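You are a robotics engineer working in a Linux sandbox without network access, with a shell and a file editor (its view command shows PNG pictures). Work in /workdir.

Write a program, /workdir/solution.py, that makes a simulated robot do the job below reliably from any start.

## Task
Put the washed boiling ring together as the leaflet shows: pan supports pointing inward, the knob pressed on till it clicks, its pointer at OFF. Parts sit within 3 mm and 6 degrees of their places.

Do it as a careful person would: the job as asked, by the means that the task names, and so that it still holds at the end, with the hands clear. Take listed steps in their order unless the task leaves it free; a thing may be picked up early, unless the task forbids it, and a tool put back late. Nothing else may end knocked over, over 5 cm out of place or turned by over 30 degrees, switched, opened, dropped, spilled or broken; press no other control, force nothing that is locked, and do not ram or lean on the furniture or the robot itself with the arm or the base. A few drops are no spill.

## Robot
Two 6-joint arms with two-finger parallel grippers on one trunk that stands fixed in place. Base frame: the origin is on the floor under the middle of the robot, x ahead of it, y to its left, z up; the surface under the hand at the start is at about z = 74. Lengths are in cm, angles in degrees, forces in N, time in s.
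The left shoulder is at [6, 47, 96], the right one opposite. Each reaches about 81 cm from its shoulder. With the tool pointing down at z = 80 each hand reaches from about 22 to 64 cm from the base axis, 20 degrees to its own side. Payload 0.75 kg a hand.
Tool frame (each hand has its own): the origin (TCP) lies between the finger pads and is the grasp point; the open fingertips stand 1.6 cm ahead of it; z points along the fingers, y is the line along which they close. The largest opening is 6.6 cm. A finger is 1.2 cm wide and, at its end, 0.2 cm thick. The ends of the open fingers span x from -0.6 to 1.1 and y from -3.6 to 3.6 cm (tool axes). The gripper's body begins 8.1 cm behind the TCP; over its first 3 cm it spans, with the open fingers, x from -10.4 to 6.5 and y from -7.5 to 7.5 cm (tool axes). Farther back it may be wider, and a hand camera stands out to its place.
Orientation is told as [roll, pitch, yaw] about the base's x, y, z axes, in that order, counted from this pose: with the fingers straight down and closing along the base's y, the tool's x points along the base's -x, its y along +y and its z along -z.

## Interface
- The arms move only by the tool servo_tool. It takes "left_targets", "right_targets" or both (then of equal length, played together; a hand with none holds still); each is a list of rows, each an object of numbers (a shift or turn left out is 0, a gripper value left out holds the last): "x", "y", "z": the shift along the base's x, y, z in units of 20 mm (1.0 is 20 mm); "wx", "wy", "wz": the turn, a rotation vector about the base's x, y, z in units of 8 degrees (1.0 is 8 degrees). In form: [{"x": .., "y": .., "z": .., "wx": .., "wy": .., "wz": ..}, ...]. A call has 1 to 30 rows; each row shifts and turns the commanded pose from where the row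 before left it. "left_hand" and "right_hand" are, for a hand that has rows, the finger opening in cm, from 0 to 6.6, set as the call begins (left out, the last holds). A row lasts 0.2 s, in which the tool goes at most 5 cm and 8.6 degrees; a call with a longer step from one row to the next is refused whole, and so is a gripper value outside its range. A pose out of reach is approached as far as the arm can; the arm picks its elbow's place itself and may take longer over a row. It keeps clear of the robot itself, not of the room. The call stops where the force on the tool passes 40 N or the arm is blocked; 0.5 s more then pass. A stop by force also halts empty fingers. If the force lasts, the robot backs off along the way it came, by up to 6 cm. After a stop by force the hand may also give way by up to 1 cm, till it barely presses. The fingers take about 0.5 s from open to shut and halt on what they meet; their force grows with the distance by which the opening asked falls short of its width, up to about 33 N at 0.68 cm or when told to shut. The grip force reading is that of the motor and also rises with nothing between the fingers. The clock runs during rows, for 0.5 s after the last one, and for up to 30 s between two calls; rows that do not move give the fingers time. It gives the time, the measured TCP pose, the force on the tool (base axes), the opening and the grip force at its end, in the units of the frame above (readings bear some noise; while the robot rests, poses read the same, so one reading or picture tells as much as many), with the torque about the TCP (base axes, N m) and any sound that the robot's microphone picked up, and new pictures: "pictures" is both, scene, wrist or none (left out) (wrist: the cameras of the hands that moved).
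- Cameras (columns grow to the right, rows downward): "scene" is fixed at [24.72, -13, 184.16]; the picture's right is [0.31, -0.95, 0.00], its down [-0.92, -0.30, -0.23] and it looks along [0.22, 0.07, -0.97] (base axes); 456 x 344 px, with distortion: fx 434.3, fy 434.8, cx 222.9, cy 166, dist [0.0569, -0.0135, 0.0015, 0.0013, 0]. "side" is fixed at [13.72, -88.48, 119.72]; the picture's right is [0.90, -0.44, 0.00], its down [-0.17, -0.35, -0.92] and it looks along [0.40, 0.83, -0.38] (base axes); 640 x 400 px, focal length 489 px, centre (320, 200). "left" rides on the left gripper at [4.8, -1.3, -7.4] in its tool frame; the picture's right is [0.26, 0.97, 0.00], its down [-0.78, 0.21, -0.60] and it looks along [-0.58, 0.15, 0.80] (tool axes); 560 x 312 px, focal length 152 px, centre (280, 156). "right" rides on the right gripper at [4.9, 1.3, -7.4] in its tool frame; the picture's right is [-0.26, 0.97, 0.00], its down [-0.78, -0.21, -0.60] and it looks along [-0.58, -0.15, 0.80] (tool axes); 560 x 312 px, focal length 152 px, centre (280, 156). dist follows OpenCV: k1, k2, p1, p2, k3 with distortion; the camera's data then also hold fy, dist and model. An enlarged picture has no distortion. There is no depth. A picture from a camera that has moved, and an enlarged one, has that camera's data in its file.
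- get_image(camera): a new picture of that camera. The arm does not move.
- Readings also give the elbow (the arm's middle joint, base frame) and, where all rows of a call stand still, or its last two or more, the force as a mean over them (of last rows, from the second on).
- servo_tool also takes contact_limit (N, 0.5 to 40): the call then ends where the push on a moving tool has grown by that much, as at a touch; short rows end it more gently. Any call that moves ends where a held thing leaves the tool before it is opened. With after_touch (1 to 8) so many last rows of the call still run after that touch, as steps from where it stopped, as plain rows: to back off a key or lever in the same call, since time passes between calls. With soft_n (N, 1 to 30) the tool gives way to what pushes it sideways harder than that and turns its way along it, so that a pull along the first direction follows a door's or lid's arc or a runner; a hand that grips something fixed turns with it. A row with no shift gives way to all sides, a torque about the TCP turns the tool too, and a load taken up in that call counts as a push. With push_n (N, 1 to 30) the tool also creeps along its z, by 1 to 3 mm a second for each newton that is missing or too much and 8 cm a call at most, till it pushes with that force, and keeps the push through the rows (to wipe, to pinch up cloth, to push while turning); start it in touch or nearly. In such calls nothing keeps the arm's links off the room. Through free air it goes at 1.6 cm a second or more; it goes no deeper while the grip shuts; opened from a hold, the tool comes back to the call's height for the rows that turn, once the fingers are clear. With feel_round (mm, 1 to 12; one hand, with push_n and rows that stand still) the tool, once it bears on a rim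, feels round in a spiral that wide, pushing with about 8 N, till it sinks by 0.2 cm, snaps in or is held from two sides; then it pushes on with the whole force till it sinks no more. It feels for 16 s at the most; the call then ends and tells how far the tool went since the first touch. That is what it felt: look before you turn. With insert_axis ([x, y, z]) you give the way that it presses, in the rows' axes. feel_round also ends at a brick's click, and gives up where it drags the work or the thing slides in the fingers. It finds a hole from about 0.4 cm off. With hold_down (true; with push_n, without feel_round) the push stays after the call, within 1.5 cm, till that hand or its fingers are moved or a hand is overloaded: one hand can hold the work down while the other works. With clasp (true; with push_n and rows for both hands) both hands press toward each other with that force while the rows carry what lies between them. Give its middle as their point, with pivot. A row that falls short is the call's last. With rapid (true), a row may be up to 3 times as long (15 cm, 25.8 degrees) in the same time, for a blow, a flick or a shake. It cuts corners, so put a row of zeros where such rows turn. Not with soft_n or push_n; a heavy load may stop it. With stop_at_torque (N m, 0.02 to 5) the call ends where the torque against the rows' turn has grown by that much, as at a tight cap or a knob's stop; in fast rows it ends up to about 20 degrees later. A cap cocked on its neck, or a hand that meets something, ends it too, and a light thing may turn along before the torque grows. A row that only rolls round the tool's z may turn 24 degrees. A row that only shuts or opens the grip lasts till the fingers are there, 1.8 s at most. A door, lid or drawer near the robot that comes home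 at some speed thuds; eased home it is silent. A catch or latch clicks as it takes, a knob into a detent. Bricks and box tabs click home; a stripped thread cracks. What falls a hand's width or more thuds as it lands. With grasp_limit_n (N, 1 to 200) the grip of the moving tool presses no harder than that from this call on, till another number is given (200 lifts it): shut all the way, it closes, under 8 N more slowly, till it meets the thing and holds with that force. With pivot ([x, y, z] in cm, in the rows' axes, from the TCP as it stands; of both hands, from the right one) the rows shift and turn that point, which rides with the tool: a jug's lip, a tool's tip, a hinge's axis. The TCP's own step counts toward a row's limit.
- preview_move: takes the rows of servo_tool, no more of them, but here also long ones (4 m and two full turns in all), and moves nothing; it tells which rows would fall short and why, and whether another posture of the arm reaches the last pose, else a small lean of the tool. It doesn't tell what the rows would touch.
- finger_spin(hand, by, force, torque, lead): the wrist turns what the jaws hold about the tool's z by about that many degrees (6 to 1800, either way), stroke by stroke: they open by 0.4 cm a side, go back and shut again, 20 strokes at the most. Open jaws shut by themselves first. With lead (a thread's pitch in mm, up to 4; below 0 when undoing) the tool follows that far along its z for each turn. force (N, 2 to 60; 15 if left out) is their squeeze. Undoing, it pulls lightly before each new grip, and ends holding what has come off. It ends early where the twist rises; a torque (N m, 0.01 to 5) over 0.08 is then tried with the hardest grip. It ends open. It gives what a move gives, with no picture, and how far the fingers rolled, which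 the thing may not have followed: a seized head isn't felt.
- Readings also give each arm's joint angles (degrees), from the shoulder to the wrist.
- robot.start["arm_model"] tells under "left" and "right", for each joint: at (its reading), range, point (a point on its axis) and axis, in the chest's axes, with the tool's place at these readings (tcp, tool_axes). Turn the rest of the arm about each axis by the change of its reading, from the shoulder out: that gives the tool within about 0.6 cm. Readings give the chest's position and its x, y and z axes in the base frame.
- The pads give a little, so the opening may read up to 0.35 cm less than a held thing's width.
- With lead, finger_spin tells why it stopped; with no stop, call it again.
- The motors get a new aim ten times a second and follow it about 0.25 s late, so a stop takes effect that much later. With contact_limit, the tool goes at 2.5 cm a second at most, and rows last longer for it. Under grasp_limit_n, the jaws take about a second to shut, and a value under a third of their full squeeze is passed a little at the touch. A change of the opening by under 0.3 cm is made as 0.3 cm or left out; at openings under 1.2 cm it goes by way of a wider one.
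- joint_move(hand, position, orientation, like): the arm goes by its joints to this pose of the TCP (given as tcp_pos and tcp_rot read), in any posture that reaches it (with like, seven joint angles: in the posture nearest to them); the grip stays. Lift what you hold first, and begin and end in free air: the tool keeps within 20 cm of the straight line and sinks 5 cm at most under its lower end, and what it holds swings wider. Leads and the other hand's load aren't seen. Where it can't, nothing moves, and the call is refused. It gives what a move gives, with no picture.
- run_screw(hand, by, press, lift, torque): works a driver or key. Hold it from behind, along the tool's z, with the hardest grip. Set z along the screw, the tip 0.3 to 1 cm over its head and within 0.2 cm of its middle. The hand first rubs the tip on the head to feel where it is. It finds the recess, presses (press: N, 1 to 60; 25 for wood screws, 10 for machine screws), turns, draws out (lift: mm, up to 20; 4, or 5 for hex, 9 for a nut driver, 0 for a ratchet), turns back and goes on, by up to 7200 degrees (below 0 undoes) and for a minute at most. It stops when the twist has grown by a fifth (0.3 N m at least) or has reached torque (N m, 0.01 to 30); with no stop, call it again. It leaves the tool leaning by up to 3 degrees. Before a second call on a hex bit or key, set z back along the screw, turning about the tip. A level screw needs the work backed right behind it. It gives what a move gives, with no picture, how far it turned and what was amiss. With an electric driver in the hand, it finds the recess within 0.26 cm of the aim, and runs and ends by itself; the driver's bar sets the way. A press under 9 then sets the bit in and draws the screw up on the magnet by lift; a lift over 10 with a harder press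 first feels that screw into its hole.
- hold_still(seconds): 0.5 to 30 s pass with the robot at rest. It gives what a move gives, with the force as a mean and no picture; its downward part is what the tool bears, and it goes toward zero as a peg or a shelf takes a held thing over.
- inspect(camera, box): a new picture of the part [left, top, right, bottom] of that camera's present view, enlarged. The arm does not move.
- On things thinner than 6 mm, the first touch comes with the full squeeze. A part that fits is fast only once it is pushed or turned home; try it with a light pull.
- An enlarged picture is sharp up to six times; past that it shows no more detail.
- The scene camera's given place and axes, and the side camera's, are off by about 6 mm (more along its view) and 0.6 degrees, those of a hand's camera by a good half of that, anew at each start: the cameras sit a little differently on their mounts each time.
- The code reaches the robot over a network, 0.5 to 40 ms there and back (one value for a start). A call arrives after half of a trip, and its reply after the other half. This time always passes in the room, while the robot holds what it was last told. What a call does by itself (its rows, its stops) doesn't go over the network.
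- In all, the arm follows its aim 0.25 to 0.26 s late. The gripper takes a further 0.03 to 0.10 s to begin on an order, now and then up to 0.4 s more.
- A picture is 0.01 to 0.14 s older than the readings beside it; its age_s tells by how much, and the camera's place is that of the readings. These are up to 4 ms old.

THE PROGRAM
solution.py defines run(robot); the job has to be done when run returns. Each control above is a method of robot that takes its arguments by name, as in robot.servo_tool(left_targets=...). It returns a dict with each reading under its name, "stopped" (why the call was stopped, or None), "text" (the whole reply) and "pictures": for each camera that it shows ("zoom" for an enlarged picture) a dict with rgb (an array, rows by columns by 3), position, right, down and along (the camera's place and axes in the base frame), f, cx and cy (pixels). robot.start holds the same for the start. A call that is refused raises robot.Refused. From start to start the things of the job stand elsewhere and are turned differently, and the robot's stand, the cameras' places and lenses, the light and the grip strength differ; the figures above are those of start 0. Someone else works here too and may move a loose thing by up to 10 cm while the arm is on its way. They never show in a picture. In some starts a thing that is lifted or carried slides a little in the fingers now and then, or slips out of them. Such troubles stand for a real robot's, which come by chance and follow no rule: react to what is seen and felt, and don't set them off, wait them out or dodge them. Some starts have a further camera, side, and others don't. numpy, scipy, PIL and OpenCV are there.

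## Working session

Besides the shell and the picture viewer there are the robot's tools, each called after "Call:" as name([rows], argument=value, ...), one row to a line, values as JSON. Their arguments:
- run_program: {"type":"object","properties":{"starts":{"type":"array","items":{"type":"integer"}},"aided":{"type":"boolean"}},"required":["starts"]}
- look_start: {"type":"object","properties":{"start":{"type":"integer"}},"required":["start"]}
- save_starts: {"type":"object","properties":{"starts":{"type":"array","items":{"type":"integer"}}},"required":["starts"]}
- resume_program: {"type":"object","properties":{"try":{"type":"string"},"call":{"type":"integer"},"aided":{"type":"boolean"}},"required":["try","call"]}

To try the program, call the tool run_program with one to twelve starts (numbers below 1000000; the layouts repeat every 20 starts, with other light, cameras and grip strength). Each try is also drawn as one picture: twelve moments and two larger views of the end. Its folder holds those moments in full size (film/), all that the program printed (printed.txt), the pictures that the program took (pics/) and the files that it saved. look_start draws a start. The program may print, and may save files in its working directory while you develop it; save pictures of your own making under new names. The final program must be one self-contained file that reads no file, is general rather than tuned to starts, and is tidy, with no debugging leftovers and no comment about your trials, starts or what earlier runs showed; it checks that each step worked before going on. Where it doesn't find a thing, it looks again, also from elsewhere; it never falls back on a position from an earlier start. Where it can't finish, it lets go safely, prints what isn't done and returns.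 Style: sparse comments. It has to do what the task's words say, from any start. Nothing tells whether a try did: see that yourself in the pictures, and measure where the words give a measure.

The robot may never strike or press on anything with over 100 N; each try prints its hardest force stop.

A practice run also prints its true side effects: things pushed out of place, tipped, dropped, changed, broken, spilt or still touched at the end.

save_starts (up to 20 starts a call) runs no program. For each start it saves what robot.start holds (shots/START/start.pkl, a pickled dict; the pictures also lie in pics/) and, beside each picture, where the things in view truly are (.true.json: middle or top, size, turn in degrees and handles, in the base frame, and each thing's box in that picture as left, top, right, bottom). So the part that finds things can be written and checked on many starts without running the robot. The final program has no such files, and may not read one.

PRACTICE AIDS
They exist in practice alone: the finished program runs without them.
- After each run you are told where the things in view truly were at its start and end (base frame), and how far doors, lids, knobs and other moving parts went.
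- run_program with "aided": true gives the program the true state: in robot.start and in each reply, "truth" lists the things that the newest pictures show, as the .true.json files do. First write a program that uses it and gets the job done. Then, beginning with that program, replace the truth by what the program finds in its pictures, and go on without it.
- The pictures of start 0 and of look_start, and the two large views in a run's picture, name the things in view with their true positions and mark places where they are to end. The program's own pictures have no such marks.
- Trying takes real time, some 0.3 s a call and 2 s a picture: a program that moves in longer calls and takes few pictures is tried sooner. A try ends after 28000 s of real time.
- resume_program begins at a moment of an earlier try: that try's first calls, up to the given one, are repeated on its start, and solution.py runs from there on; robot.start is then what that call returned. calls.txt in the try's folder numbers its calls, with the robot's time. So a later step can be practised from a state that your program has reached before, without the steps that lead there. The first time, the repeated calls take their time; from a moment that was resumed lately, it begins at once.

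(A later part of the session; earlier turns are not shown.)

```bash
cd /workdir; cat src/g_plan.py src/h_scene.py
```

```text
# ---------------------------------------------------------------- planning

BACK = pose([0, 0, -3.5])
DETOUR = 1.5
TURNS = np.array([pose(yaw=a) for a in range(0, 360, 10)])


class Part:
    def __init__(self, kind, place):
        self.kind, self.pose, self.seat = kind, place, None


def moved(balls, T):
    centres = balls[:, :3] @ np.swapaxes(T[..., :3, :3], -1, -2) + T[..., None, :3, 3]
    return np.concatenate([centres, balls[:, 3:] + 0 * centres[..., :1]], -1)


def arm_balls(hand, tips, gap):
    """Balls that cover hand and forearm; the first eight lie on the fingers' ends."""
    q = joints(hand, tips @ inv(TIPS))[0]
    elbow = shoulder(hand) + turn(q[..., :1] * UP) @ turn(q[..., 1:2] * AXES[1]) @ [UPPER_ARM[0], 0, UPPER_ARM[1]]
    balls = moved(hand_balls(gap), tips)
    elbow = np.concatenate([elbow, 4 + 0 * elbow[..., :1]], -1)[..., None, :]
    return np.concatenate([balls, balls[..., -1:, :] + np.c_[[.2, .4, .6]] * (elbow - balls[..., -1:, :])], -2)


def clearance(balls, parts):
    """How near any of the balls (..., n, 4) comes to the parts, 6 cm at most."""
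    least = np.full(balls.shape[:-1], 6.)
    for part in parts:
        near = norm(balls[..., :3] - apply(part.pose, part.kind.middle)) - balls[..., 3] < part.kind.radius + 6
        for T, half, radius in part.kind.lumps if near.any() else ():
            p = abs(apply(inv(part.pose @ T), balls[near][:, :3])) - half
            plan = norm(p[:, :2].clip(0)) + p[:, :2].max(1).clip(None, 0) - radius
            p = np.c_[plan, p[:, 2]]
            least[near] = np.minimum(least[near], norm(p.clip(0)) + p.max(1).clip(None, 0) - balls[near][:, 3])
    return least.min(-1)


def strain(hand, tips):
    """What a pose costs the arm: grows toward the end of its reach and of its wrist's range."""
    q, margin = joints(hand, tips @ inv(TIPS))
    q = q / DEG
    slack = np.stack([(margin - 1.2) / 1.2, (q[..., 4] - 12) / 6, (118 - q[..., 4]) / 6,
                      (105 - abs(q[..., 3])) / 15, (168 - abs(q[..., 5])) / 5])
    return np.where(slack.min(0) > 0, np.exp(-slack.clip(0)).sum(0), np.inf) + (q[..., 5] / 300) ** 2


def in_reach(hand, tips):
    """The pose, drawn toward the shoulder as far as is needed."""
    tips = tips.copy()
    inward = (shoulder(hand) - tips[:3, 3] + 21 * tips[:3, 2]) * [1, 1, 0]
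    for _ in range(150):
        if joints(hand, tips @ inv(TIPS))[1] > .8:
            break
        tips[:3, 3] += .2 * inward / norm(inward)
    return tips


def handling_cost(hand, grip, places, rise, parts, table):
    """What it costs to take or leave a part at each of these places with this grip."""
    tips = places @ grip.tips
    stages = np.stack([tips, tips @ BACK, pose(rise * UP) @ tips])
    cost = strain(hand, stages.reshape(-1, 4, 4)).reshape(3, -1).max(0)
    good = np.isfinite(cost)
    if good.any():
        balls = arm_balls(hand, stages[:, good].reshape(-1, 4, 4), grip.gap)
        room = np.min([clearance(balls[:, 8:], parts), (balls[:, 8:, 2] - balls[:, 8:, 3] - table).min(1) + .5,
                       clearance(balls[:, :8], [p for p in parts if p.seat is None]) + .2], 0)
        room = room.reshape(3, -1).min(0)
        cost[good] += np.where(room > .3, 2.5 * np.exp(-(room.clip(0) - .3) / .6), np.inf)
    return cost


def choices(kind, places, rise, parts, table, hands):
    """For each hand and grip that can do it: the least cost, and the place that has it."""
    if kind.is_round:
        places = (places[:, None] @ TURNS).reshape(-1, 4, 4)
    found = {}
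    for hand in hands:
        for grip in kind.grips:
            cost = handling_cost(hand, grip, places, rise, parts, table)
            if np.isfinite(cost.min()):
                found[hand, grip] = cost.min(), places[cost.argmin()]
    return found


def free_spots(kind, parts, body):
    """Level places on the table or the deck, between the arms, where the part may stand for a while."""
    spots = []
    for x in np.arange(32, 60, 3.):
        for y in np.arange(-24, 25, 3.):
            local = apply(inv(body), (x, y, body[2, 3]))
            on_deck = abs(local[0] + 3) < 14.5 - kind.foot and abs(local[1]) < 11.5 - kind.foot
            spots.append(pose([x, y, body[2, 3] + (0 if on_deck else TABLE)]))
    spots = (np.array(spots)[:, None] @ TURNS[::36 if kind.is_round else 2]).reshape(-1, 4, 4)
    room = clearance(moved(kind.balls + [0, 0, 1.6, 0], spots), parts)
    room = np.minimum(room, clearance(moved(kind.balls, spots), [p for p in parts if p.kind is not BODY]))
    return spots[room > 1.3]


def plan(part, seats, parts, body, avoid=()):
    """The cheapest way to a seat, or to a spot from where it can be reached: (cost, hand, grip, from, to, final)."""
    kind, table = part.kind, body[2, 3] + TABLE
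    others = [p for p in parts if p is not part]
    takes = choices(kind, part.pose[None], 3, others, table, SIDE)
    takes = {k: (c + k[1].cost + .7 * avoid.count(k), T) for k, (c, T) in takes.items()}
    puts = choices(kind, np.array(seats), kind.entry - kind.seat + 1.5, others, table, SIDE)
    best = min([(c + puts[k][0], *k, T, puts[k][1], True) for k, (c, T) in takes.items() if k in puts],
               key=lambda way: way[0], default=(np.inf,))
    if best[0] < DETOUR + .5 or not takes or not puts:
        return best
    spots = free_spots(kind, others, body)
    spots = spots[np.random.RandomState(0).permutation(len(spots))[:40 if kind.is_round else 900]]
    if not len(spots):
        return best
    places = (spots[:, None] @ TURNS[::2 if kind.is_round else 36]).reshape(-1, 4, 4)

    def cheapest(found):
        keys = [k for hand in SIDE for k in sorted((k for k in found if k[0] == hand), key=found.get)[:8]]
        return keys, np.array([(found[k] + handling_cost(*k, places, 3, others, table)).reshape(len(spots), -1)
                               for k in keys]).transpose(1, 0, 2)

    keys, first = cheapest({k: c for k, (c, _) in takes.items()})
    second = cheapest({k: c + k[1].cost for k, (c, _) in puts.items()})[1]
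    total = first + second.min((1, 2), keepdims=True) + DETOUR
    spot, key, yaw = np.unravel_index(total.argmin(), total.shape)
    if total.min() < best[0]:
        return total.min(), *keys[key], takes[keys[key]][1], places.reshape(len(spots), -1, 4, 4)[spot, yaw], False
    return best


# ---------------------------------------------------------------- the view from above

AREA = np.array([[20., -62.], [86., 66.]])
SCALE = 8.


def overhead(robot, table):
    """What the scene camera would show if it looked straight down, pieced together from enlargements."""
    whole = Picture(robot.get_image(camera='scene')['pictures']['scene'])
    eye = whole.camera[:3, 3]
    size = ((AREA[1] - AREA[0])[::-1] * SCALE).astype(int)
    centre = (AREA[1] - eye[:2])[::-1] * SCALE
    u, v = np.meshgrid(np.arange(size[0]) + .5, np.arange(size[1]) + .5)
    ground = np.dstack([AREA[1, 0] - v / SCALE, AREA[1, 1] - u / SCALE, table + 0 * u])

    def warped(picture):
        uv = picture.pixel(apply(inv(picture.camera), ground)).astype(np.float32)
        rgb = cv2.remap(picture.rgb, uv, None, cv2.INTER_CUBIC, borderMode=cv2.BORDER_REPLICATE)
        return rgb.astype(np.float32), np.minimum(uv, picture.size - 1 - uv).min(2).clip(0, 25), uv

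    coarse, shown, uv = warped(whole)
    low, high = uv[shown > 0].min(0), uv[shown > 0].max(0)
    span = whole.size * whole.f / norm(eye - [50, 0, table]) / SCALE
    corners = [np.linspace(a, max(a, b - s), int((b - a - s) / (.88 * s)) + 2) for a, b, s in zip(low, high, span)]
    total, weights = coarse * 1e-3, np.full(shown.shape, 1e-3)
    for corner in np.stack(np.meshgrid(*corners), -1).reshape(-1, 2):
        if ((uv > corner + .06 * span) & (uv < corner + .94 * span)).all(2).sum() > 500:
            frame = [int(a) for a in np.r_[corner, np.minimum(corner + span, whole.size)].round()]
            tile, weight, _ = warped(Picture(robot.inspect(camera='scene', box=frame)['pictures']['zoom']))
            fair = (weight > 0) & (shown > 0) & (tile.max(2) < 245) & (coarse.max(2) < 245)
            total += tile * coarse[fair].mean(0) / tile[fair].mean(0) * weight[..., None]
            weights += weight
    return Picture(dict(rgb=(total / weights[..., None]).clip(0, 255).astype(np.uint8), position=eye,
                        right=[0, -1, 0], down=[-1, 0, 0], along=-UP, f=SCALE * (eye[2] - table),
                        cx=centre[0], cy=centre[1]))


class Survey:
    """Finds things in the view from above."""

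    def __init__(self, view):
        self.view, self.eye = view, inv(view.camera)
        rgb = cv2.GaussianBlur(view.rgb.astype(np.float32), (0, 0), 1) + 4
        r, g, b = (rgb / np.median(rgb[np.ptp(rgb, axis=2) < .25 * rgb.max(2)], 0)).transpose(2, 0, 1)
        warm, red = (((r - b) / r - .25) / .15).clip(0, 1), ((.62 - g / r) / .1).clip(0, 1)
        self.floor = cv2.morphologyEx((cv2.blur(warm, (15, 15)) > .5).astype(np.uint8), cv2.MORPH_OPEN,
                                      np.ones((45, 45), np.uint8))
        top = np.where((self.floor == 0) & (g > .55), g, 1)
        local = cv2.medianBlur((top[::8, ::8] * 100).clip(1, 255).astype(np.uint8), 31)
        dark = ((.85 - g * 100 / cv2.resize(local, g.shape[::-1])) / .2).clip(0, 1)
        self.colours = {'dark': dark * (1 - warm), 'grey': (1 - dark) * (1 - warm),
                        'brass': warm * (1 - red), 'red': warm * red}

    def tint(self, kind, points):
        return self.view.read(self.colours[kind.colour], points).mean(-1) if kind.colour else 0

    def candidates(self, kind, rests, count, block=16, level=1):
        """The best places on a grid for a thing that lies in one of these ways."""
        steps = np.arange(-block / 2, block / 2, .1 + .4 * level)
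        shifts = np.stack(np.meshgrid(steps, steps, 0), -1).reshape(-1, 3)
        found = []
        for middle in box(*(np.arange(a, b - 4, block) + block / 2 for a, b in AREA.T), (0,)):
            on_table = self.view.read(self.floor, apply(self.eye, shifts + middle + rests[0][2, 3] * UP)) == 0
            for rest in rests if on_table.any() else ():
                T, offset = self.eye @ pose(middle) @ rest, (shifts[on_table] @ self.eye[:3, :3].T)[:, None]
                for _, points, normals in samples([self.view], [(kind.shapes, np.eye(4))], T, [], kind.radius + 2):
                    score = self.view.nearness(apply(T, points) + offset, normals, level).mean(1)
                    score += .25 * self.tint(kind, apply(T, kind.core) + offset)
                    found += [(score[i], pose(shifts[on_table][i] + middle) @ rest) for i in np.argsort(-score)[:12]]
        chosen = []
        for _, T in sorted(found, key=lambda f: -f[0]):
            if len(chosen) < count and all(norm(change(C, T) * [1, 1, 1, 3, 3, 3]) > 2 for C in chosen):
                chosen.append(T)
        return chosen

    def fit(self, kind, guess, cov, beside=()):
        """A score and the refined place."""
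        screens = [(p.kind.shapes, self.eye @ p.pose) for p in beside]
        fit = Fit([self.view], [(kind.shapes, np.eye(4))], self.eye @ guess, cov, screens, tries=0)
        score = fit.match + .5 * self.tint(kind, apply(fit.pose, kind.core))
        if kind.colour not in (None, 'grey'):
            shape = np.zeros(self.floor.shape, np.uint8)
            outline = self.view.pixel(apply(fit.pose, kind.balls[:, :3])).astype(np.int32)
            cv2.fillConvexPoly(shape, cv2.convexHull(outline), 1)
            halo = cv2.dilate(shape, np.ones((25, 25), np.uint8)) > cv2.dilate(shape, np.ones((11, 11), np.uint8))
            score -= .6 * self.colours[kind.colour][halo].sum() / (halo.sum() + 1)
        return score, self.view.camera @ fit.pose

    def body(self, table):
        rests = [pose((table - TABLE) * UP, yaw=a) for a in range(-60, 61, 4)]
        return max((self.fit(BODY, T, spread([.7, .7, 1], .6, 3)) for T in self.candidates(BODY, rests, 4, 64, 2)),
                   key=lambda f: f[0])

    def parts(self, wanted, body):
        """Gives the best fitting places to the wanted kinds, no two of them overlapping."""
        found = []
        for kind in dict.fromkeys(wanted):
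            rests = [pose((body.pose[2, 3] + TABLE) * UP, yaw=a) for a in range(0, 360, 360 if kind.is_round else 15)]
            found += [(*self.fit(kind, T, spread([.4, .4, .15], .5, 6), [body]), kind)
                      for T in self.candidates(kind, rests, 3 + 4 * wanted.count(kind))]
        self.found = found
        parts = []
        for score, place, kind in sorted(found, key=lambda f: -f[0]):
            if (score > .8 and [p.kind for p in parts].count(kind) < wanted.count(kind)
                    and clearance(moved(kind.balls, place), parts + [body]) > -.4
                    and all(clearance(moved(p.kind.balls, p.pose), [Part(kind, place)]) > -.4 for p in parts)):
                parts.append(Part(kind, place))
                parts[-1].score = score
        return parts
```

```bash
cd /workdir; cat src/i_job.py; cat dev/dbg.py dev/truth.py dev/rec.py dev/mk.sh
```

```text
# ---------------------------------------------------------------- the job

OFFSET_SPREAD = np.array([1.2, .5, .5, 3, 2, 3]) * DEG
BODY_SPREAD = np.array([1.5, 1.5, .3, DEG])
DRIFT = np.r_[[.05 * DEG] * 6, .02, .02, .005, .05 * DEG]
ALONE = np.eye(4)


def corners(part, place=None):
    return apply(part.pose if place is None else place, part.kind.balls[:, :3])


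class Job:
    def __init__(self, robot):
        self.robot = robot
        self.arms = {hand: Arm(robot, hand) for hand in SIDE}
        self.cov = np.diag(np.r_[OFFSET_SPREAD, OFFSET_SPREAD, BODY_SPREAD] ** 2)
        self.body, self.parts, self.ready = None, [], set()

    def table(self):
        return self.body.pose[2, 3] + TABLE

    def seated(self):
        return [p for p in self.parts if p.seat is not None]

    # ---- seeing

    def screens(self, arm, without):
        """All else that may stand in the hand camera's way."""
        eye = inv(arm.camera())
        things = [(p.kind.shapes, inv(arm.mount) @ arm.held if p is arm.load else eye @ p.pose)
                  for p in self.parts if p not in without]
        return [arm.fingers()] + [(shapes, T) for shapes, T in things if norm(T[:3, 3]) < 45]

    def observe(self, arm, pictures, group, place, own):
        """Fits things at a place that is unsure by own; what is seen also corrects the offsets and the body's place."""
        index, on_body = np.r_[np.arange(6) + 6 * (arm.hand == 'right'), 12:16], group[0].seat is not None

        def predict(d):
            camera = forward(arm.hand, arm.angles() + d[:6])[0] @ TIPS @ arm.mount
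            return inv(camera) @ (place @ pose(d[6:9], yaw=d[9] / DEG) if on_body else pose(d[8] * UP) @ place)

        guess, H = predict(np.zeros(10)), np.zeros((6, 16))
        H[:, index] = np.transpose([change(guess, predict(d)) / 1e-4 for d in np.eye(10) * 1e-4])
        self.cov[index, index] += DRIFT ** 2
        cov = H @ self.cov @ H.T + carried(spread(.1, .25), inv(arm.tips()) @ place) + own
        fit = Fit(pictures, [(p.kind.shapes, p.seat if on_body else ALONE) for p in group], guess, cov,
                  self.screens(arm, group))
        if fit.match < .5 or fit.count < 20:
            raise Trouble(f'the {group[0].kind.name} is not where it was')
        gain = self.cov @ H.T @ np.linalg.inv(cov)
        d = gain @ change(guess, fit.pose)
        self.cov -= gain @ (cov - fit.cov) @ gain.T
        for i, each in enumerate(self.arms.values()):
            each.offsets = each.offsets + d[6 * i:6 * i + 6]
        self.body.pose = self.body.pose @ pose(d[12:15], yaw=d[15] / DEG)
        for part in self.parts:
            part.pose = pose(d[14] * UP) @ part.pose if part.seat is None else self.body.pose @ part.seat
        return arm.camera() @ fit.pose

    def see_body(self, arm, pictures):
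        return self.observe(arm, pictures, self.seated(), self.body.pose, 0)

    def see_part(self, arm, pictures, part, place, shift, tilt, yaw):
        own = spread(shift, tilt, .01 if part.kind.is_round else yaw)
        part.pose = self.observe(arm, pictures, [part], place, own)
        return part.pose

    def see_load(self, arm, pictures, body=None, fresh=False):
        """Finds the load in the hand; unless it is freshly taken, only a clearly better fit counts as a slide."""
        kind, guess = arm.load.kind, inv(arm.mount) @ arm.held
        if body is not None:
            behind = [(p.kind.shapes, inv(arm.camera()) @ body @ p.seat) for p in self.seated()]
            pictures = [p.without(behind, [arm.fingers(), (kind.shapes, guess)]) for p in pictures]

        def fitted(shift, tilt, tries):
            cov = carried(spread([shift, shift / 3, shift], [tilt / 3, tilt], tilt / 3), pose([0, 0, .5]) @ arm.held)
            return Fit(pictures, [(kind.shapes, ALONE)], guess, cov, [arm.fingers()], tries)

        fit, slid = fitted(.15, 2, 2) if fresh else fitted(.04, .4, 0), fitted(.4, 6, 3)
        if slid.quality > fit.quality + .05:
            fit = slid
        if fit.match < .45 or fit.count < 15:
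            raise Trouble(f'the {kind.name} is not in the hand as it was')
        held = arm.mount @ fit.pose
        arm.held = held @ pose(yaw=-yaw_of(inv(arm.held) @ held) if kind.is_round else 0)

    def calibrate(self, arm):
        """Looks at the body from three sides, and finds the fingertips in these pictures."""
        toward = self.body.pose[:3, 3] - shoulder(arm.hand)
        bearing, views, found = np.arctan2(toward[1], toward[0]) / DEG, [], []
        fingers = inv(arm.mount)
        for swing, lean, roll, back in ((0, 10, 0, 12), (25, 30, 40, 8), (-25, 25, -40, 6)):
            T = (pose(self.body.pose[:3, 3] + 13 * UP, yaw=bearing + swing)
                 @ pose([-back, 0, 0], turn([0, -lean * DEG, 0]) @ turn(UP * roll * DEG) @ TOOL_DOWN))
            self.travel(arm, in_reach(arm.hand, T), OPEN)
            pictures = arm.look(apply(arm.tips(), box((-1, 1), (-4, 4), (-3, 0))))
            views.append((arm.reply, pictures))
            found.append(change(fingers, Fit(pictures, [(finger_shapes(OPEN), ALONE)], fingers,
                                             carried(spread([.25, .25, .45], .3), fingers)).pose))
        arm.mount = inv(fingers @ nudge(np.median(found, 0)))
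        for arm.reply, pictures in views:
            self.see_body(arm, pictures)

    def survey(self):
        for arm in self.arms.values():
            self.park(arm)
        survey = Survey(overhead(self.robot, 74.))
        score, place = survey.body(74.)
        seen = Part(BODY, place)
        self.body = Part(BODY, pose([*place[:2, 3], 81.], yaw=yaw_of(place)))
        self.body.seat = ALONE
        found = survey.parts(STACK + [SUPPORT] * 4 + [KNOB], seen)
        self.parts = [self.body]
        for arm in self.arms.values():
            self.calibrate(arm)
            self.park(arm)
        for part in found:
            T = self.body.pose @ inv(place) @ part.pose
            self.parts.append(Part(part.kind, pose([*T[:2, 3], self.table()], yaw=yaw_of(T))))

    # ---- moving

    def travel(self, arm, goal, gap=None):
        """Goes up, then across to a place above the goal, high enough to clear everything."""
        others = [p for p in self.parts if p is not arm.load]
        table = self.table() if self.body else 74.

        def balls(tips):
            hand = arm_balls(arm.hand, tips, OPEN)
            return np.concatenate([hand, moved(arm.load.kind.balls, tips @ arm.held)], -2) if arm.load else hand

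        def lowest(tips):
            return (balls(tips) @ [0, 0, 1, -1]).min() - table

        for level in np.arange(11, 32, 1.5):
            ends = [in_reach(arm.hand, pose(max(0, level - lowest(T)) * UP) @ T) for T in (arm.tips(), goal)]
            a, b = (arm.solve(T) for T in ends)
            path = np.linspace(a, b, int(abs(b - a).max() / DEG / 3) + 2)
            tips = np.array([forward(arm.hand, q)[0] @ TIPS for q in path])
            if clearance(balls(tips), others).min() > 2.5 and lowest(tips) > 10:
                break
        if norm(change(arm.tips(), ends[0])) > .3:
            arm.line(ends[0])
        arm.follow(path[1:], 2. if arm.load else 4., gap)

    def park(self, arm):
        goal = pose([20, 50 * SIDE[arm.hand], 106], TOOL_DOWN)
        if norm(change(arm.tips(), goal)) > 6:
            self.travel(arm, goal)

    def take(self, arm, part, grip, place):
        self.travel(arm, place @ grip.tips @ BACK, grip.gap)
        place = self.see_part(arm, arm.look(corners(part)), part, place, [.8, .8, .12], .4, 5)
        arm.line(place @ grip.tips @ BACK)
        place = self.see_part(arm, arm.look(corners(part)), part, place, [.25, .25, .2], .8, 2)
        goal = place @ grip.tips
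        arm.line(goal @ pose([0, 0, -1.8]), 1.)
        arm.settle(goal @ pose([0, 0, -1.8]), within=(.15, .3), tries=3)
        arm.line(pose(.15 * UP) @ goal, .7)
        arm.settle(goal, within=(.12, .12), tries=4)
        arm.grip(0)
        arm.load, arm.held = part, inv(arm.tips()) @ place
        arm.held[1, 3] -= apply(arm.held, grip.tips[:3, 3])[1]
        arm.line(pose(3 * UP) @ arm.tips(), .7)
        self.see_load(arm, arm.look(corners(part, arm.tips() @ arm.held)), fresh=True)

    def sight(self, arm, seat):
        """Looks at body and load; gives the seat's place."""
        pictures = arm.look(np.vstack([corners(arm.load, T) for T in (arm.tips() @ arm.held, self.body.pose @ seat)]))
        body = self.see_body(arm, pictures)
        self.see_load(arm, pictures, body)
        return body @ seat

    def seat(self, arm, grip, seat):
        part, kind = arm.load, arm.load.kind

        def tips(height):
            return goal @ pose((height - kind.seat) * UP) @ inv(arm.held)

        def height():
            return (inv(goal) @ arm.tips() @ arm.held)[2, 3] + kind.seat

        goal = self.body.pose @ seat
        self.travel(arm, tips(kind.entry + 2))
        goal = self.sight(arm, seat)
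        for attempt in range(4):
            arm.line(tips(kind.entry + 1.2), 1.5)
            goal = self.sight(arm, seat)
            arm.settle(tips(kind.entry), arm.held[:3, 3], .5, (.1, .25), 4)
            goal = self.sight(arm, seat)
            arm.settle(tips(kind.entry), arm.held[:3, 3], .45, (.05, .28))
            arm.dip(arm.held[:3, 3], goal[2, 3] - kind.seat + max(kind.entry - .8, kind.loose - .15))
            if kind.loose + .1 < height() < kind.entry - .25:
                arm.line(tips(kind.loose - .2), .4, touching=True)
            goal = self.sight(arm, seat)
            if kind is KNOB:
                for extra in (.4, .8, 1.2, 1.6):
                    arm.line(tips(kind.seat - extra), .3, touching=True)
                    goal = self.sight(arm, seat)
                break
            if height() < kind.loose + .35:
                break
        self.release(arm, grip)
        pictures = arm.look(corners(part, goal))
        part.pose = goal
        body = self.see_body(arm, pictures)
        place = self.see_part(arm, pictures, part, body @ seat, [.3, .3, .4], 3, 3)
        part.seat = inv(self.see_body(arm, pictures)) @ place

    def release(self, arm, grip):
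        arm.load.pose = arm.tips() @ arm.held
        arm.grip(grip.gap)
        arm.load = None
        arm.line(pose(.5 * UP) @ arm.tips() @ BACK, .8)

    def lay_down(self, arm, grip, place):
        part = arm.load
        self.travel(arm, pose(2 * UP) @ place @ inv(arm.held))
        arm.line(pose(2 * UP) @ place @ inv(arm.held))
        self.see_load(arm, arm.look(corners(part, arm.tips() @ arm.held)))
        arm.settle(place @ inv(arm.held), arm.held[:3, 3], .7, (.3, .3), 3)
        arm.dip(arm.held[:3, 3], place[2, 3] - .2)
        self.release(arm, grip)
        part.pose = place

    def free_seats(self, kind):
        if kind is SUPPORT:
            return [S for S in SOCKETS if all(norm((p.seat - S)[:3, 3]) > 2 for p in self.seated())]
        return [pose(STEM + kind.seat * UP, yaw=90) if kind is KNOB else pose(kind.seat * UP)]

    def move_one(self, kind):
        lift = pose((kind.loose - kind.seat) * UP)
        seats = [self.body.pose @ S @ lift for S in self.free_seats(kind)]
        ways = [(plan(p, seats, self.parts, self.body.pose), p) for p in self.parts if p.kind is kind and p.seat is None]
        (cost, hand, grip, start, end, final), part = min(ways, key=lambda way: way[0][0])
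        arm = self.arms[hand]
        for other in self.arms.values():
            if other is not arm:
                self.park(other)
        seat = inv(self.body.pose) @ end @ inv(lift)
        self.take(arm, part, grip, start)
        if final:
            self.seat(arm, grip, seat)
        else:
            self.lay_down(arm, grip, end)

    def assemble(self):
        self.survey()
        for kind in STACK + [SUPPORT, KNOB]:
            while any(p.kind is kind and p.seat is None for p in self.parts):
                self.move_one(kind)
        for arm in self.arms.values():
            self.park(arm)

# ---- debugging layer
_out=[]
def _v(a,d=2): return '['+' '.join(f'{x:.{d}f}' for x in a)+']'
def _p(*a): print(*a)
_F=Fit.__init__; _fits=[]
def _fit(s,pictures,things,guess,cov,screens=(),tries=3):
    _F(s,pictures,things,guess,cov,screens,tries); _fits.append(s)
    if pictures[0].size[0]<1000:
        nm=lambda sh:next((k.name for k in list(NAMES.values()) if k.shapes is sh),'fingers')
        _R.notes.append(dict(call=len(_R.log)-1,n=len(pictures),things=[(nm(a),b) for a,b in things],screens=[(nm(a),b) for a,b in screens],guess=guess,cov=cov,pose=s.pose,match=s.match,count=s.count,gap=_R.last.get(_hand[0]+'_finger_gap')))
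Fit.__init__=_fit
_hand=['left']
def _truth(part,near):
    tp=true_parts(_R.last.get('truth',[])); c=[t for t in tp if t.kind is part.kind]
    if not c or not _B: return ''
    B=[t for t in tp if t.kind is BODY]; B=B[0].pose if B else _B[0]
    mid=lambda k:apply(near,[1.75*(k is SUPPORT),0,{DISH:.9,HEAD:2.5,LARGE:1.1,RING:.43,SMALL:1.7,CAP:.85,SUPPORT:4.15,KNOB:1.1}[k]])
    t=min(c,key=lambda t:norm(apply(inv(B),t.t['centre'])-mid(part.kind))); tc=apply(inv(B),t.t['centre'])
    return f" TRUE c{_v(tc)} err{_v(mid(part.kind)-tc)} tilt {t.t['tilt']}"+('' if part.kind.is_round else f" yaw {wrap(t.t['yaw']+180-yaw_of(B)):.0f}")
def _desc(T): return f"{_v(T[:3,3])} tilt {tilt_of(T):.1f} yaw {yaw_of(T):.1f}"
def _wrap(cls,name,after=None,before=None):
    f=getattr(cls,name)
    def g(s,*a,**k):
        if before: before(s,*a,**k)
        try: r=f(s,*a,**k)
        except Trouble as e:
            if name.startswith('see'): _p(f'   #{len(_R.log)-1} {name} FAILED m={_fits[-1].match:.2f} n={_fits[-1].count}')
            raise
        if after: after(s,r,*a,**k)
        return r
    setattr(cls,name,g)
def _m(): f=_fits[-1]; return f"#{len(_R.log)-1} m={f.match:.2f} n={f.count} d{_v(change(f.guess,f.pose)*[1,1,1,1/DEG,1/DEG,1/DEG],1)}"
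def _sb(s,r,arm,*a,**k):
    _p('   body',_m()); s._seen=r
def _sp(s,r,arm,pics,part,*a,**k): T=inv(s.body.pose)@r; _p('   part',_m(),_desc(T),_truth(part,T))
def _sl(s,r,arm,pics,body=None,**k):
    T=inv(s.body.pose if body is None else body)@arm.tips()@arm.held; a,b=_fits[-2:]
    _p(f'   load q {a.quality:.2f}/{b.quality:.2f}',_m() if b.quality>a.quality+.05 else f'm={a.match:.2f} n={a.count}',f'gap {arm.gap():.2f}',_desc(T),_truth(arm.load,T))
_wrap(Job,'see_body',_sb); _wrap(Job,'see_part',_sp); _wrap(Job,'see_load',_sl)
_wrap(Arm,'look',before=lambda s,*a,**k:_hand.__setitem__(0,s.hand))
def _st(s,r,goal,point=(0,0,0),*a,**k): r or _p(f'   settle {r} #{len(_R.log)-1}',_v(apply(s.tips(),point)-apply(goal,point)))
_wrap(Arm,'dip',lambda s,r,point,level:_p(f'   dip #{len(_R.log)-1} short {apply(s.tips(),point)[2]-level:.2f} F',_v(s.reply[s.hand+'_force'],0)))
_wrap(Arm,'settle',_st)
def _ln(s,r,goal,*a,**k):
    if k.get('touching'): _p(f'   pressed #{len(_R.log)-1}',_v((s.tips()-goal)[:3,3]),'F',_v(s.reply[s.hand+'_force'],0))
_wrap(Arm,'line',_ln)
def _sd(s,r,*a,**k):
    x=[l for l in s.reply['text'].split('\n') if 'sound' in l or 'hear' in l or 'click' in l or 'thud' in l]
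    if x: _p('   SOUND',x)
_wrap(Arm,'send',_sd)
_wrap(Job,'take',before=lambda s,arm,part,grip,place:_p(f'TAKE {part.kind.name} {arm.hand} lean {grip.lean} w {grip.width:.1f} at',_desc(place),f"#{len(_R.log)-1} t={_R.last['time']:.0f}"))
_wrap(Job,'seat',before=lambda s,arm,grip,seat:_p(' SEAT',_desc(seat)))
_wrap(Job,'lay_down',before=lambda s,arm,grip,place:_p(' LAY',_desc(place)))
_wrap(Job,'calibrate',lambda s,r,arm:_p('CAL',arm.hand,_v(arm.offsets/DEG),_desc(s.body.pose),'true',_desc(_B[0]) if _B else ''))
def run(robot):
    global _R,_B
    import traceback
    _R=Recorder(robot); _B=[t.pose for t in true_parts(robot.start.get('truth',[])) if t.kind is BODY]
    real=sys.stdout; sys.stdout=open('dbg.txt','w'); t0=_tm.process_time(); msg='done'
    try: _main(_R)
    except Exception: msg=traceback.format_exc(); print(msg)
    finally: sys.stdout.close(); sys.stdout=real; _R.dump()
    print(msg[-400:],f'cpu {_tm.process_time()-t0:.0f}')
import sys
def _main(R): Job(R).assemble()
NAMES={k.name:k for k in STACK+[SUPPORT,KNOB,BODY]}; NAMES.update({'burner cover ring':RING,'gas knob':KNOB,'boiling ring body':BODY})
def true_parts(truth):
    out=[]
    for t in truth:
        k=NAMES.get(t['name']); c=t['centre']
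        if k is BODY: out.insert(0,Part(k,pose([c[0],c[1],t['foot_top_z'][0]+7],yaw=t['yaw']+90)@pose([2,0,0])))
        elif k: out.append(Part(k,pose([c[0],c[1],t['foot_top_z'][0]],yaw=t['yaw']+180)@pose([-1.75*(k is SUPPORT),0,0])))
        if k: (out[0] if k is BODY else out[-1]).t=t
    return out

import pickle as _pk, time as _tm
np.set_printoptions(precision=2,suppress=True,linewidth=170)
class Recorder:
    """records all calls"""
    def __init__(s,robot):
        s.robot=robot; s.start=robot.start; s.Refused=robot.Refused; s.last=dict(robot.start); s.tag=''; s.log=[('start','',{},robot.start)]; s.notes=[]
    def __getattr__(s,name):
        def f(**k):
            r=getattr(s.robot,name)(**k); s.last.update({a:b for a,b in r.items() if a!='pictures'})
            P={c:dict(p,rgb=None,file=len(s.log)) for c,p in r.get('pictures',{}).items()}
            for c,p in r.get('pictures',{}).items(): P[c]['jpg']=cv2.imencode('.png',p['rgb'])[1]
            s.log.append((name,s.tag,k,dict(s.last,pictures=P))); return r
        return f
    def dump(s): _pk.dump(s.log,open('log.pkl','wb')); _pk.dump(s.notes,open('notes.pkl','wb'))
#!/bin/bash
# usage: mk.sh [extra files]; builds solution.py from src plus the given dev files
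cd /workdir; cat src/*.py > solution.py; for f in "$@"; do cat dev/$f >> solution.py; done
```

```bash
cd /workdir; cat runs/016_start3/dbg.txt | cut -c1-190; echo ======; cat runs/016_start2/dbg.txt | cut -c1-190 | tail -30
```

```text
   body #27 m=0.88 n=916 d[-0.2 1.9 -0.2 1.5 -1.6 2.5]
   body #27 m=0.84 n=890 d[-0.1 0.1 -0.0 0.0 0.1 0.2]
   body #27 m=0.84 n=783 d[-0.1 -0.1 0.0 -0.4 0.2 -0.0]
CAL left [-0.01 -0.03 0.01 -2.39 0.03 2.59] [51.84 1.60 80.91] tilt 0.0 yaw 1.6 true [52.40 2.37 81.00] tilt 0.0 yaw 2.0
   body #41 m=0.87 n=927 d[1.3 1.5 0.7 0.1 -3.5 -0.2]
   body #41 m=0.85 n=982 d[0.2 -0.1 0.1 0.2 -0.6 -0.2]
   body #41 m=0.85 n=899 d[0.0 -0.2 -0.2 -0.6 0.2 -0.1]
CAL right [-1.53 -0.15 0.21 2.62 2.47 -1.73] [52.09 1.98 80.95] tilt 0.0 yaw 1.3 true [52.40 2.37 81.00] tilt 0.0 yaw 2.0
TAKE drip dish left lean -7 w 0.3 at [35.26 37.16 73.95] tilt 0.0 yaw -59.9 #43 t=99
   part #47 m=0.88 n=301 d[-0.1 0.1 0.1 -0.2 0.1 0.0] [-16.02 35.69 -6.95] tilt 0.2 yaw -61.2  TRUE c[-15.76 35.90 -6.10] err[-0.26 -0.21 0.05] tilt 0
   part #51 m=0.85 n=267 d[-0.1 0.0 0.1 0.6 -0.1 -0.0] [-16.02 35.74 -6.87] tilt 0.3 yaw -61.2  TRUE c[-15.76 35.90 -6.10] err[-0.27 -0.17 0.13] tilt 0
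   load q 0.64/0.64 m=0.78 n=259 gap 0.09 [-16.02 35.68 -4.02] tilt 1.6 yaw -61.7  TRUE c[-15.76 35.80 -3.30] err[-0.29 -0.13 0.18] tilt 1
 SEAT [0.00 0.00 0.00] tilt 0.0 yaw 20.0
   body #66 m=0.91 n=475 d[0.0 0.0 -0.0 0.2 -0.1 0.1]
   load q 0.57/0.58 m=0.75 n=256 gap 0.09 [-0.41 0.18 4.89] tilt 2.1 yaw 19.8  TRUE c[-0.39 0.14 5.70] err[0.02 0.03 0.09] tilt 2
   body #70 m=0.88 n=455 d[-0.0 0.0 0.0 0.1 -0.1 -0.0]
   load q 0.57/0.58 m=0.75 n=254 gap 0.09 [0.23 0.06 3.32] tilt 0.1 yaw 20.3  TRUE c[0.20 0.02 4.20] err[0.03 0.03 0.02] tilt 1
   body #77 m=0.91 n=491 d[0.0 0.0 -0.0 0.2 -0.1 0.0]
   load q 0.59/0.59 m=0.77 n=258 gap 0.09 [0.12 -0.13 2.78] tilt 0.1 yaw 19.9  TRUE c[0.10 -0.07 3.60] err[0.03 -0.06 0.08] tilt 1
   dip #80 short -0.46 F [-8 8 -1]
   pressed #81 [-0.00 -0.07 0.30] F [-3 1 6]
   body #84 m=0.88 n=677 d[-0.0 0.0 -0.0 0.1 0.1 -0.0]
   load q 0.39/0.36 m=0.55 n=255 gap 0.09 [-0.03 -0.08 0.06] tilt 0.3 yaw 20.0  TRUE c[-0.00 -0.07 0.90] err[-0.03 -0.01 0.06] tilt 0
   body #89 m=0.87 n=734 d[-0.0 -0.0 -0.0 0.2 -0.0 -0.0]
   part #89 m=0.77 n=242 d[-0.0 -0.1 -0.1 0.6 -0.0 -0.0] [-0.03 -0.08 -0.11] tilt 0.8 yaw 20.0  TRUE c[-0.00 -0.07 0.90] err[-0.02 -0.02 -0.11] tilt 0
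   body #89 m=0.87 n=740 d[-0.0 -0.0 0.0 0.1 -0.0 0.0]
TAKE burner head left lean -28 w 2.6 at [53.97 24.11 73.98] tilt 0.0 yaw -69.9 #89 t=153
   part #95 m=0.87 n=678 d[0.0 0.2 0.1 0.2 -0.1 -0.0] [2.50 22.16 -6.94] tilt 0.2 yaw -71.2  TRUE c[2.57 22.05 -4.50] err[-0.08 0.11 0.06] tilt 0
   part #99 m=0.80 n=690 d[-0.1 0.0 0.0 0.1 -0.0 0.0] [2.48 22.24 -6.91] tilt 0.3 yaw -71.2  TRUE c[2.57 22.05 -4.50] err[-0.10 0.18 0.09] tilt 0
   load q 0.54/0.54 m=0.81 n=550 gap 2.48 [2.25 22.31 -4.42] tilt 0.5 yaw -71.4  TRUE c[2.38 22.16 -2.00] err[-0.10 0.14 0.08] tilt 0
 SEAT [0.00 0.00 0.40] tilt 0.0 yaw -50.0
   body #112 m=0.80 n=428 d[0.0 0.0 0.0 0.0 0.1 0.0]
   load q 0.53/0.53 m=0.80 n=532 gap 2.48 [-0.32 -0.06 5.63] tilt 0.8 yaw -50.5  TRUE c[-0.30 -0.06 8.10] err[0.01 -0.03 0.03] tilt 1
   body #116 m=0.80 n=541 d[-0.1 0.1 0.0 -0.0 0.1 0.0]
   load q 0.53/0.53 m=0.79 n=526 gap 2.48 [0.29 0.17 3.20] tilt 0.2 yaw -49.6  TRUE c[0.31 0.22 5.80] err[-0.02 -0.04 -0.10] tilt 0
   body #123 m=0.81 n=631 d[-0.0 0.0 0.0 0.0 0.0 0.0]
   load q 0.52/0.53 m=0.77 n=525 gap 2.48 [0.11 0.04 2.48] tilt 0.6 yaw -49.9  TRUE c[0.10 0.03 5.00] err[0.02 -0.01 -0.02] tilt 0
   dip #130 short 0.14 F [-2 1 0]
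   pressed #131 [0.10 0.01 0.17] F [9 -8 -2]
   body #134 m=0.76 n=841 d[-0.0 0.0 0.0 0.0 -0.2 0.2]
   load q 0.56/0.56 m=0.82 n=527 gap 2.48 [0.10 0.01 0.38] tilt 0.1 yaw -50.4  TRUE c[0.10 0.03 2.90] err[-0.00 -0.01 -0.02] tilt 0
   body #139 m=0.75 n=1159 d[0.0 0.0 -0.0 0.1 -0.0 0.0]
   part #139 m=0.82 n=696 d[0.0 0.0 -0.0 -0.0 -0.1 0.0] [0.09 -0.01 0.38] tilt 0.1 yaw -50.0  TRUE c[0.10 0.03 2.90] err[-0.02 -0.03 -0.02] tilt 0
   body #139 m=0.76 n=1155 d[0.0 0.0 -0.0 0.1 -0.0 0.0]
TAKE large flame crown right lean 28 w 1.8 at [35.28 -18.74 74.01] tilt 0.0 yaw 150.1 #140 t=222
   part #144 m=0.89 n=602 d[0.0 -0.0 -0.1 0.4 0.1 0.0] [-17.28 -20.25 -7.05] tilt 0.4 yaw 148.7  TRUE c[-17.21 -20.08 -5.90] err[-0.07 -0.16 -0.05] tilt 0
   part #148 m=0.85 n=605 d[-0.1 -0.0 0.0 -0.1 -0.0 -0.0] [-17.21 -20.28 -7.01] tilt 0.2 yaw 148.7  TRUE c[-17.21 -20.08 -5.90] err[0.00 -0.19 -0.01] tilt 0
   settle False #152 [-0.66 0.15 2.15]
   settle False #157 [-1.41 0.50 3.69]
   #162 see_load FAILED m=0.17 n=437
Traceback (most recent call last):
  File "solution.py", line 1257, in run
    try: _main(_R)
         ~~~~~^^^^
  File "solution.py", line 1262, in _main
    def _main(R): Job(R).assemble()
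                  ~~~~~~~~~~~~~~~^^
  File "solution.py", line 1170, in assemble
    self.move_one(kind)
    ~~~~~~~~~~~~~^^^^^^
  File "solution.py", line 1160, in move_one
    self.take(arm, part, grip, start)
    ~~~~~~~~~^^^^^^^^^^^^^^^^^^^^^^^^
  File "solution.py", line 1222, in g
    try: r=f(s,*a,**k)
           ~^^^^^^^^^^
  File "solution.py", line 1084, in take
    self.see_load(arm, arm.look(corners(part, arm.tips() @ arm.held)), fresh=True)
    ~~~~~~~~~~~~~^^^^^^^^^^^^^^^^^^^^^^^^^^^^^^^^^^^^^^^^^^^^^^^^^^^^^^^^^^^^^^^^^
  File "solution.py", line 1222, in g
    try: r=f(s,*a,**k)
           ~^^^^^^^^^^
  File "solution.py", line 1002, in see_load
    raise Trouble(f'the {kind.name} is not in the hand as it was')
<run_path>.Trouble: the large flame crown is not in the hand as it was

======
  File "solution.py", line 1162, in move_one
    self.seat(arm, grip, seat)
    ~~~~~~~~~^^^^^^^^^^^^^^^^^
  File "solution.py", line 1222, in g
    try: r=f(s,*a,**k)
           ~^^^^^^^^^^
  File "solution.py", line 1103, in seat
    self.travel(arm, tips(kind.entry + 2))
    ~~~~~~~~~~~^^^^^^^^^^^^^^^^^^^^^^^^^^^
  File "solution.py", line 1062, in travel
    arm.line(ends[0])
    ~~~~~~~~^^^^^^^^^
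  File "solution.py", line 1222, in g
    try: r=f(s,*a,**k)
           ~^^^^^^^^^^
  File "solution.py", line 636, in line
    self.follow([self.solve(in_reach(self.hand, start @ nudge(step * (i + 1) / count))) for i in range(count)],
    ~~~~~~~~~~~^^^^^^^^^^^^^^^^^^^^^^^^^^^^^^^^^^^^^^^^^^^^^^^^^^^^^^^^^^^^^^^^^^^^^^^^^^^^^^^^^^^^^^^^^^^^^^^^
                speed, touching=touching)
                ^^^^^^^^^^^^^^^^^^^^^^^^^
  File "solution.py", line 624, in follow
    self.send(aims + aims[-1:], speed, gap)
    ~~~~~~~~~^^^^^^^^^^^^^^^^^^^^^^^^^^^^^^
  File "solution.py", line 1222, in g
    try: r=f(s,*a,**k)
           ~^^^^^^^^^^
  File "solution.py", line 610, in send
    raise Trouble(f"the {self.hand} arm stopped: {self.reply['stopped']}")
<run_path>.Trouble: the left arm stopped: stopped in row 9 (left hand): the held thing left the tool; the commanded pose is now the measured one
```

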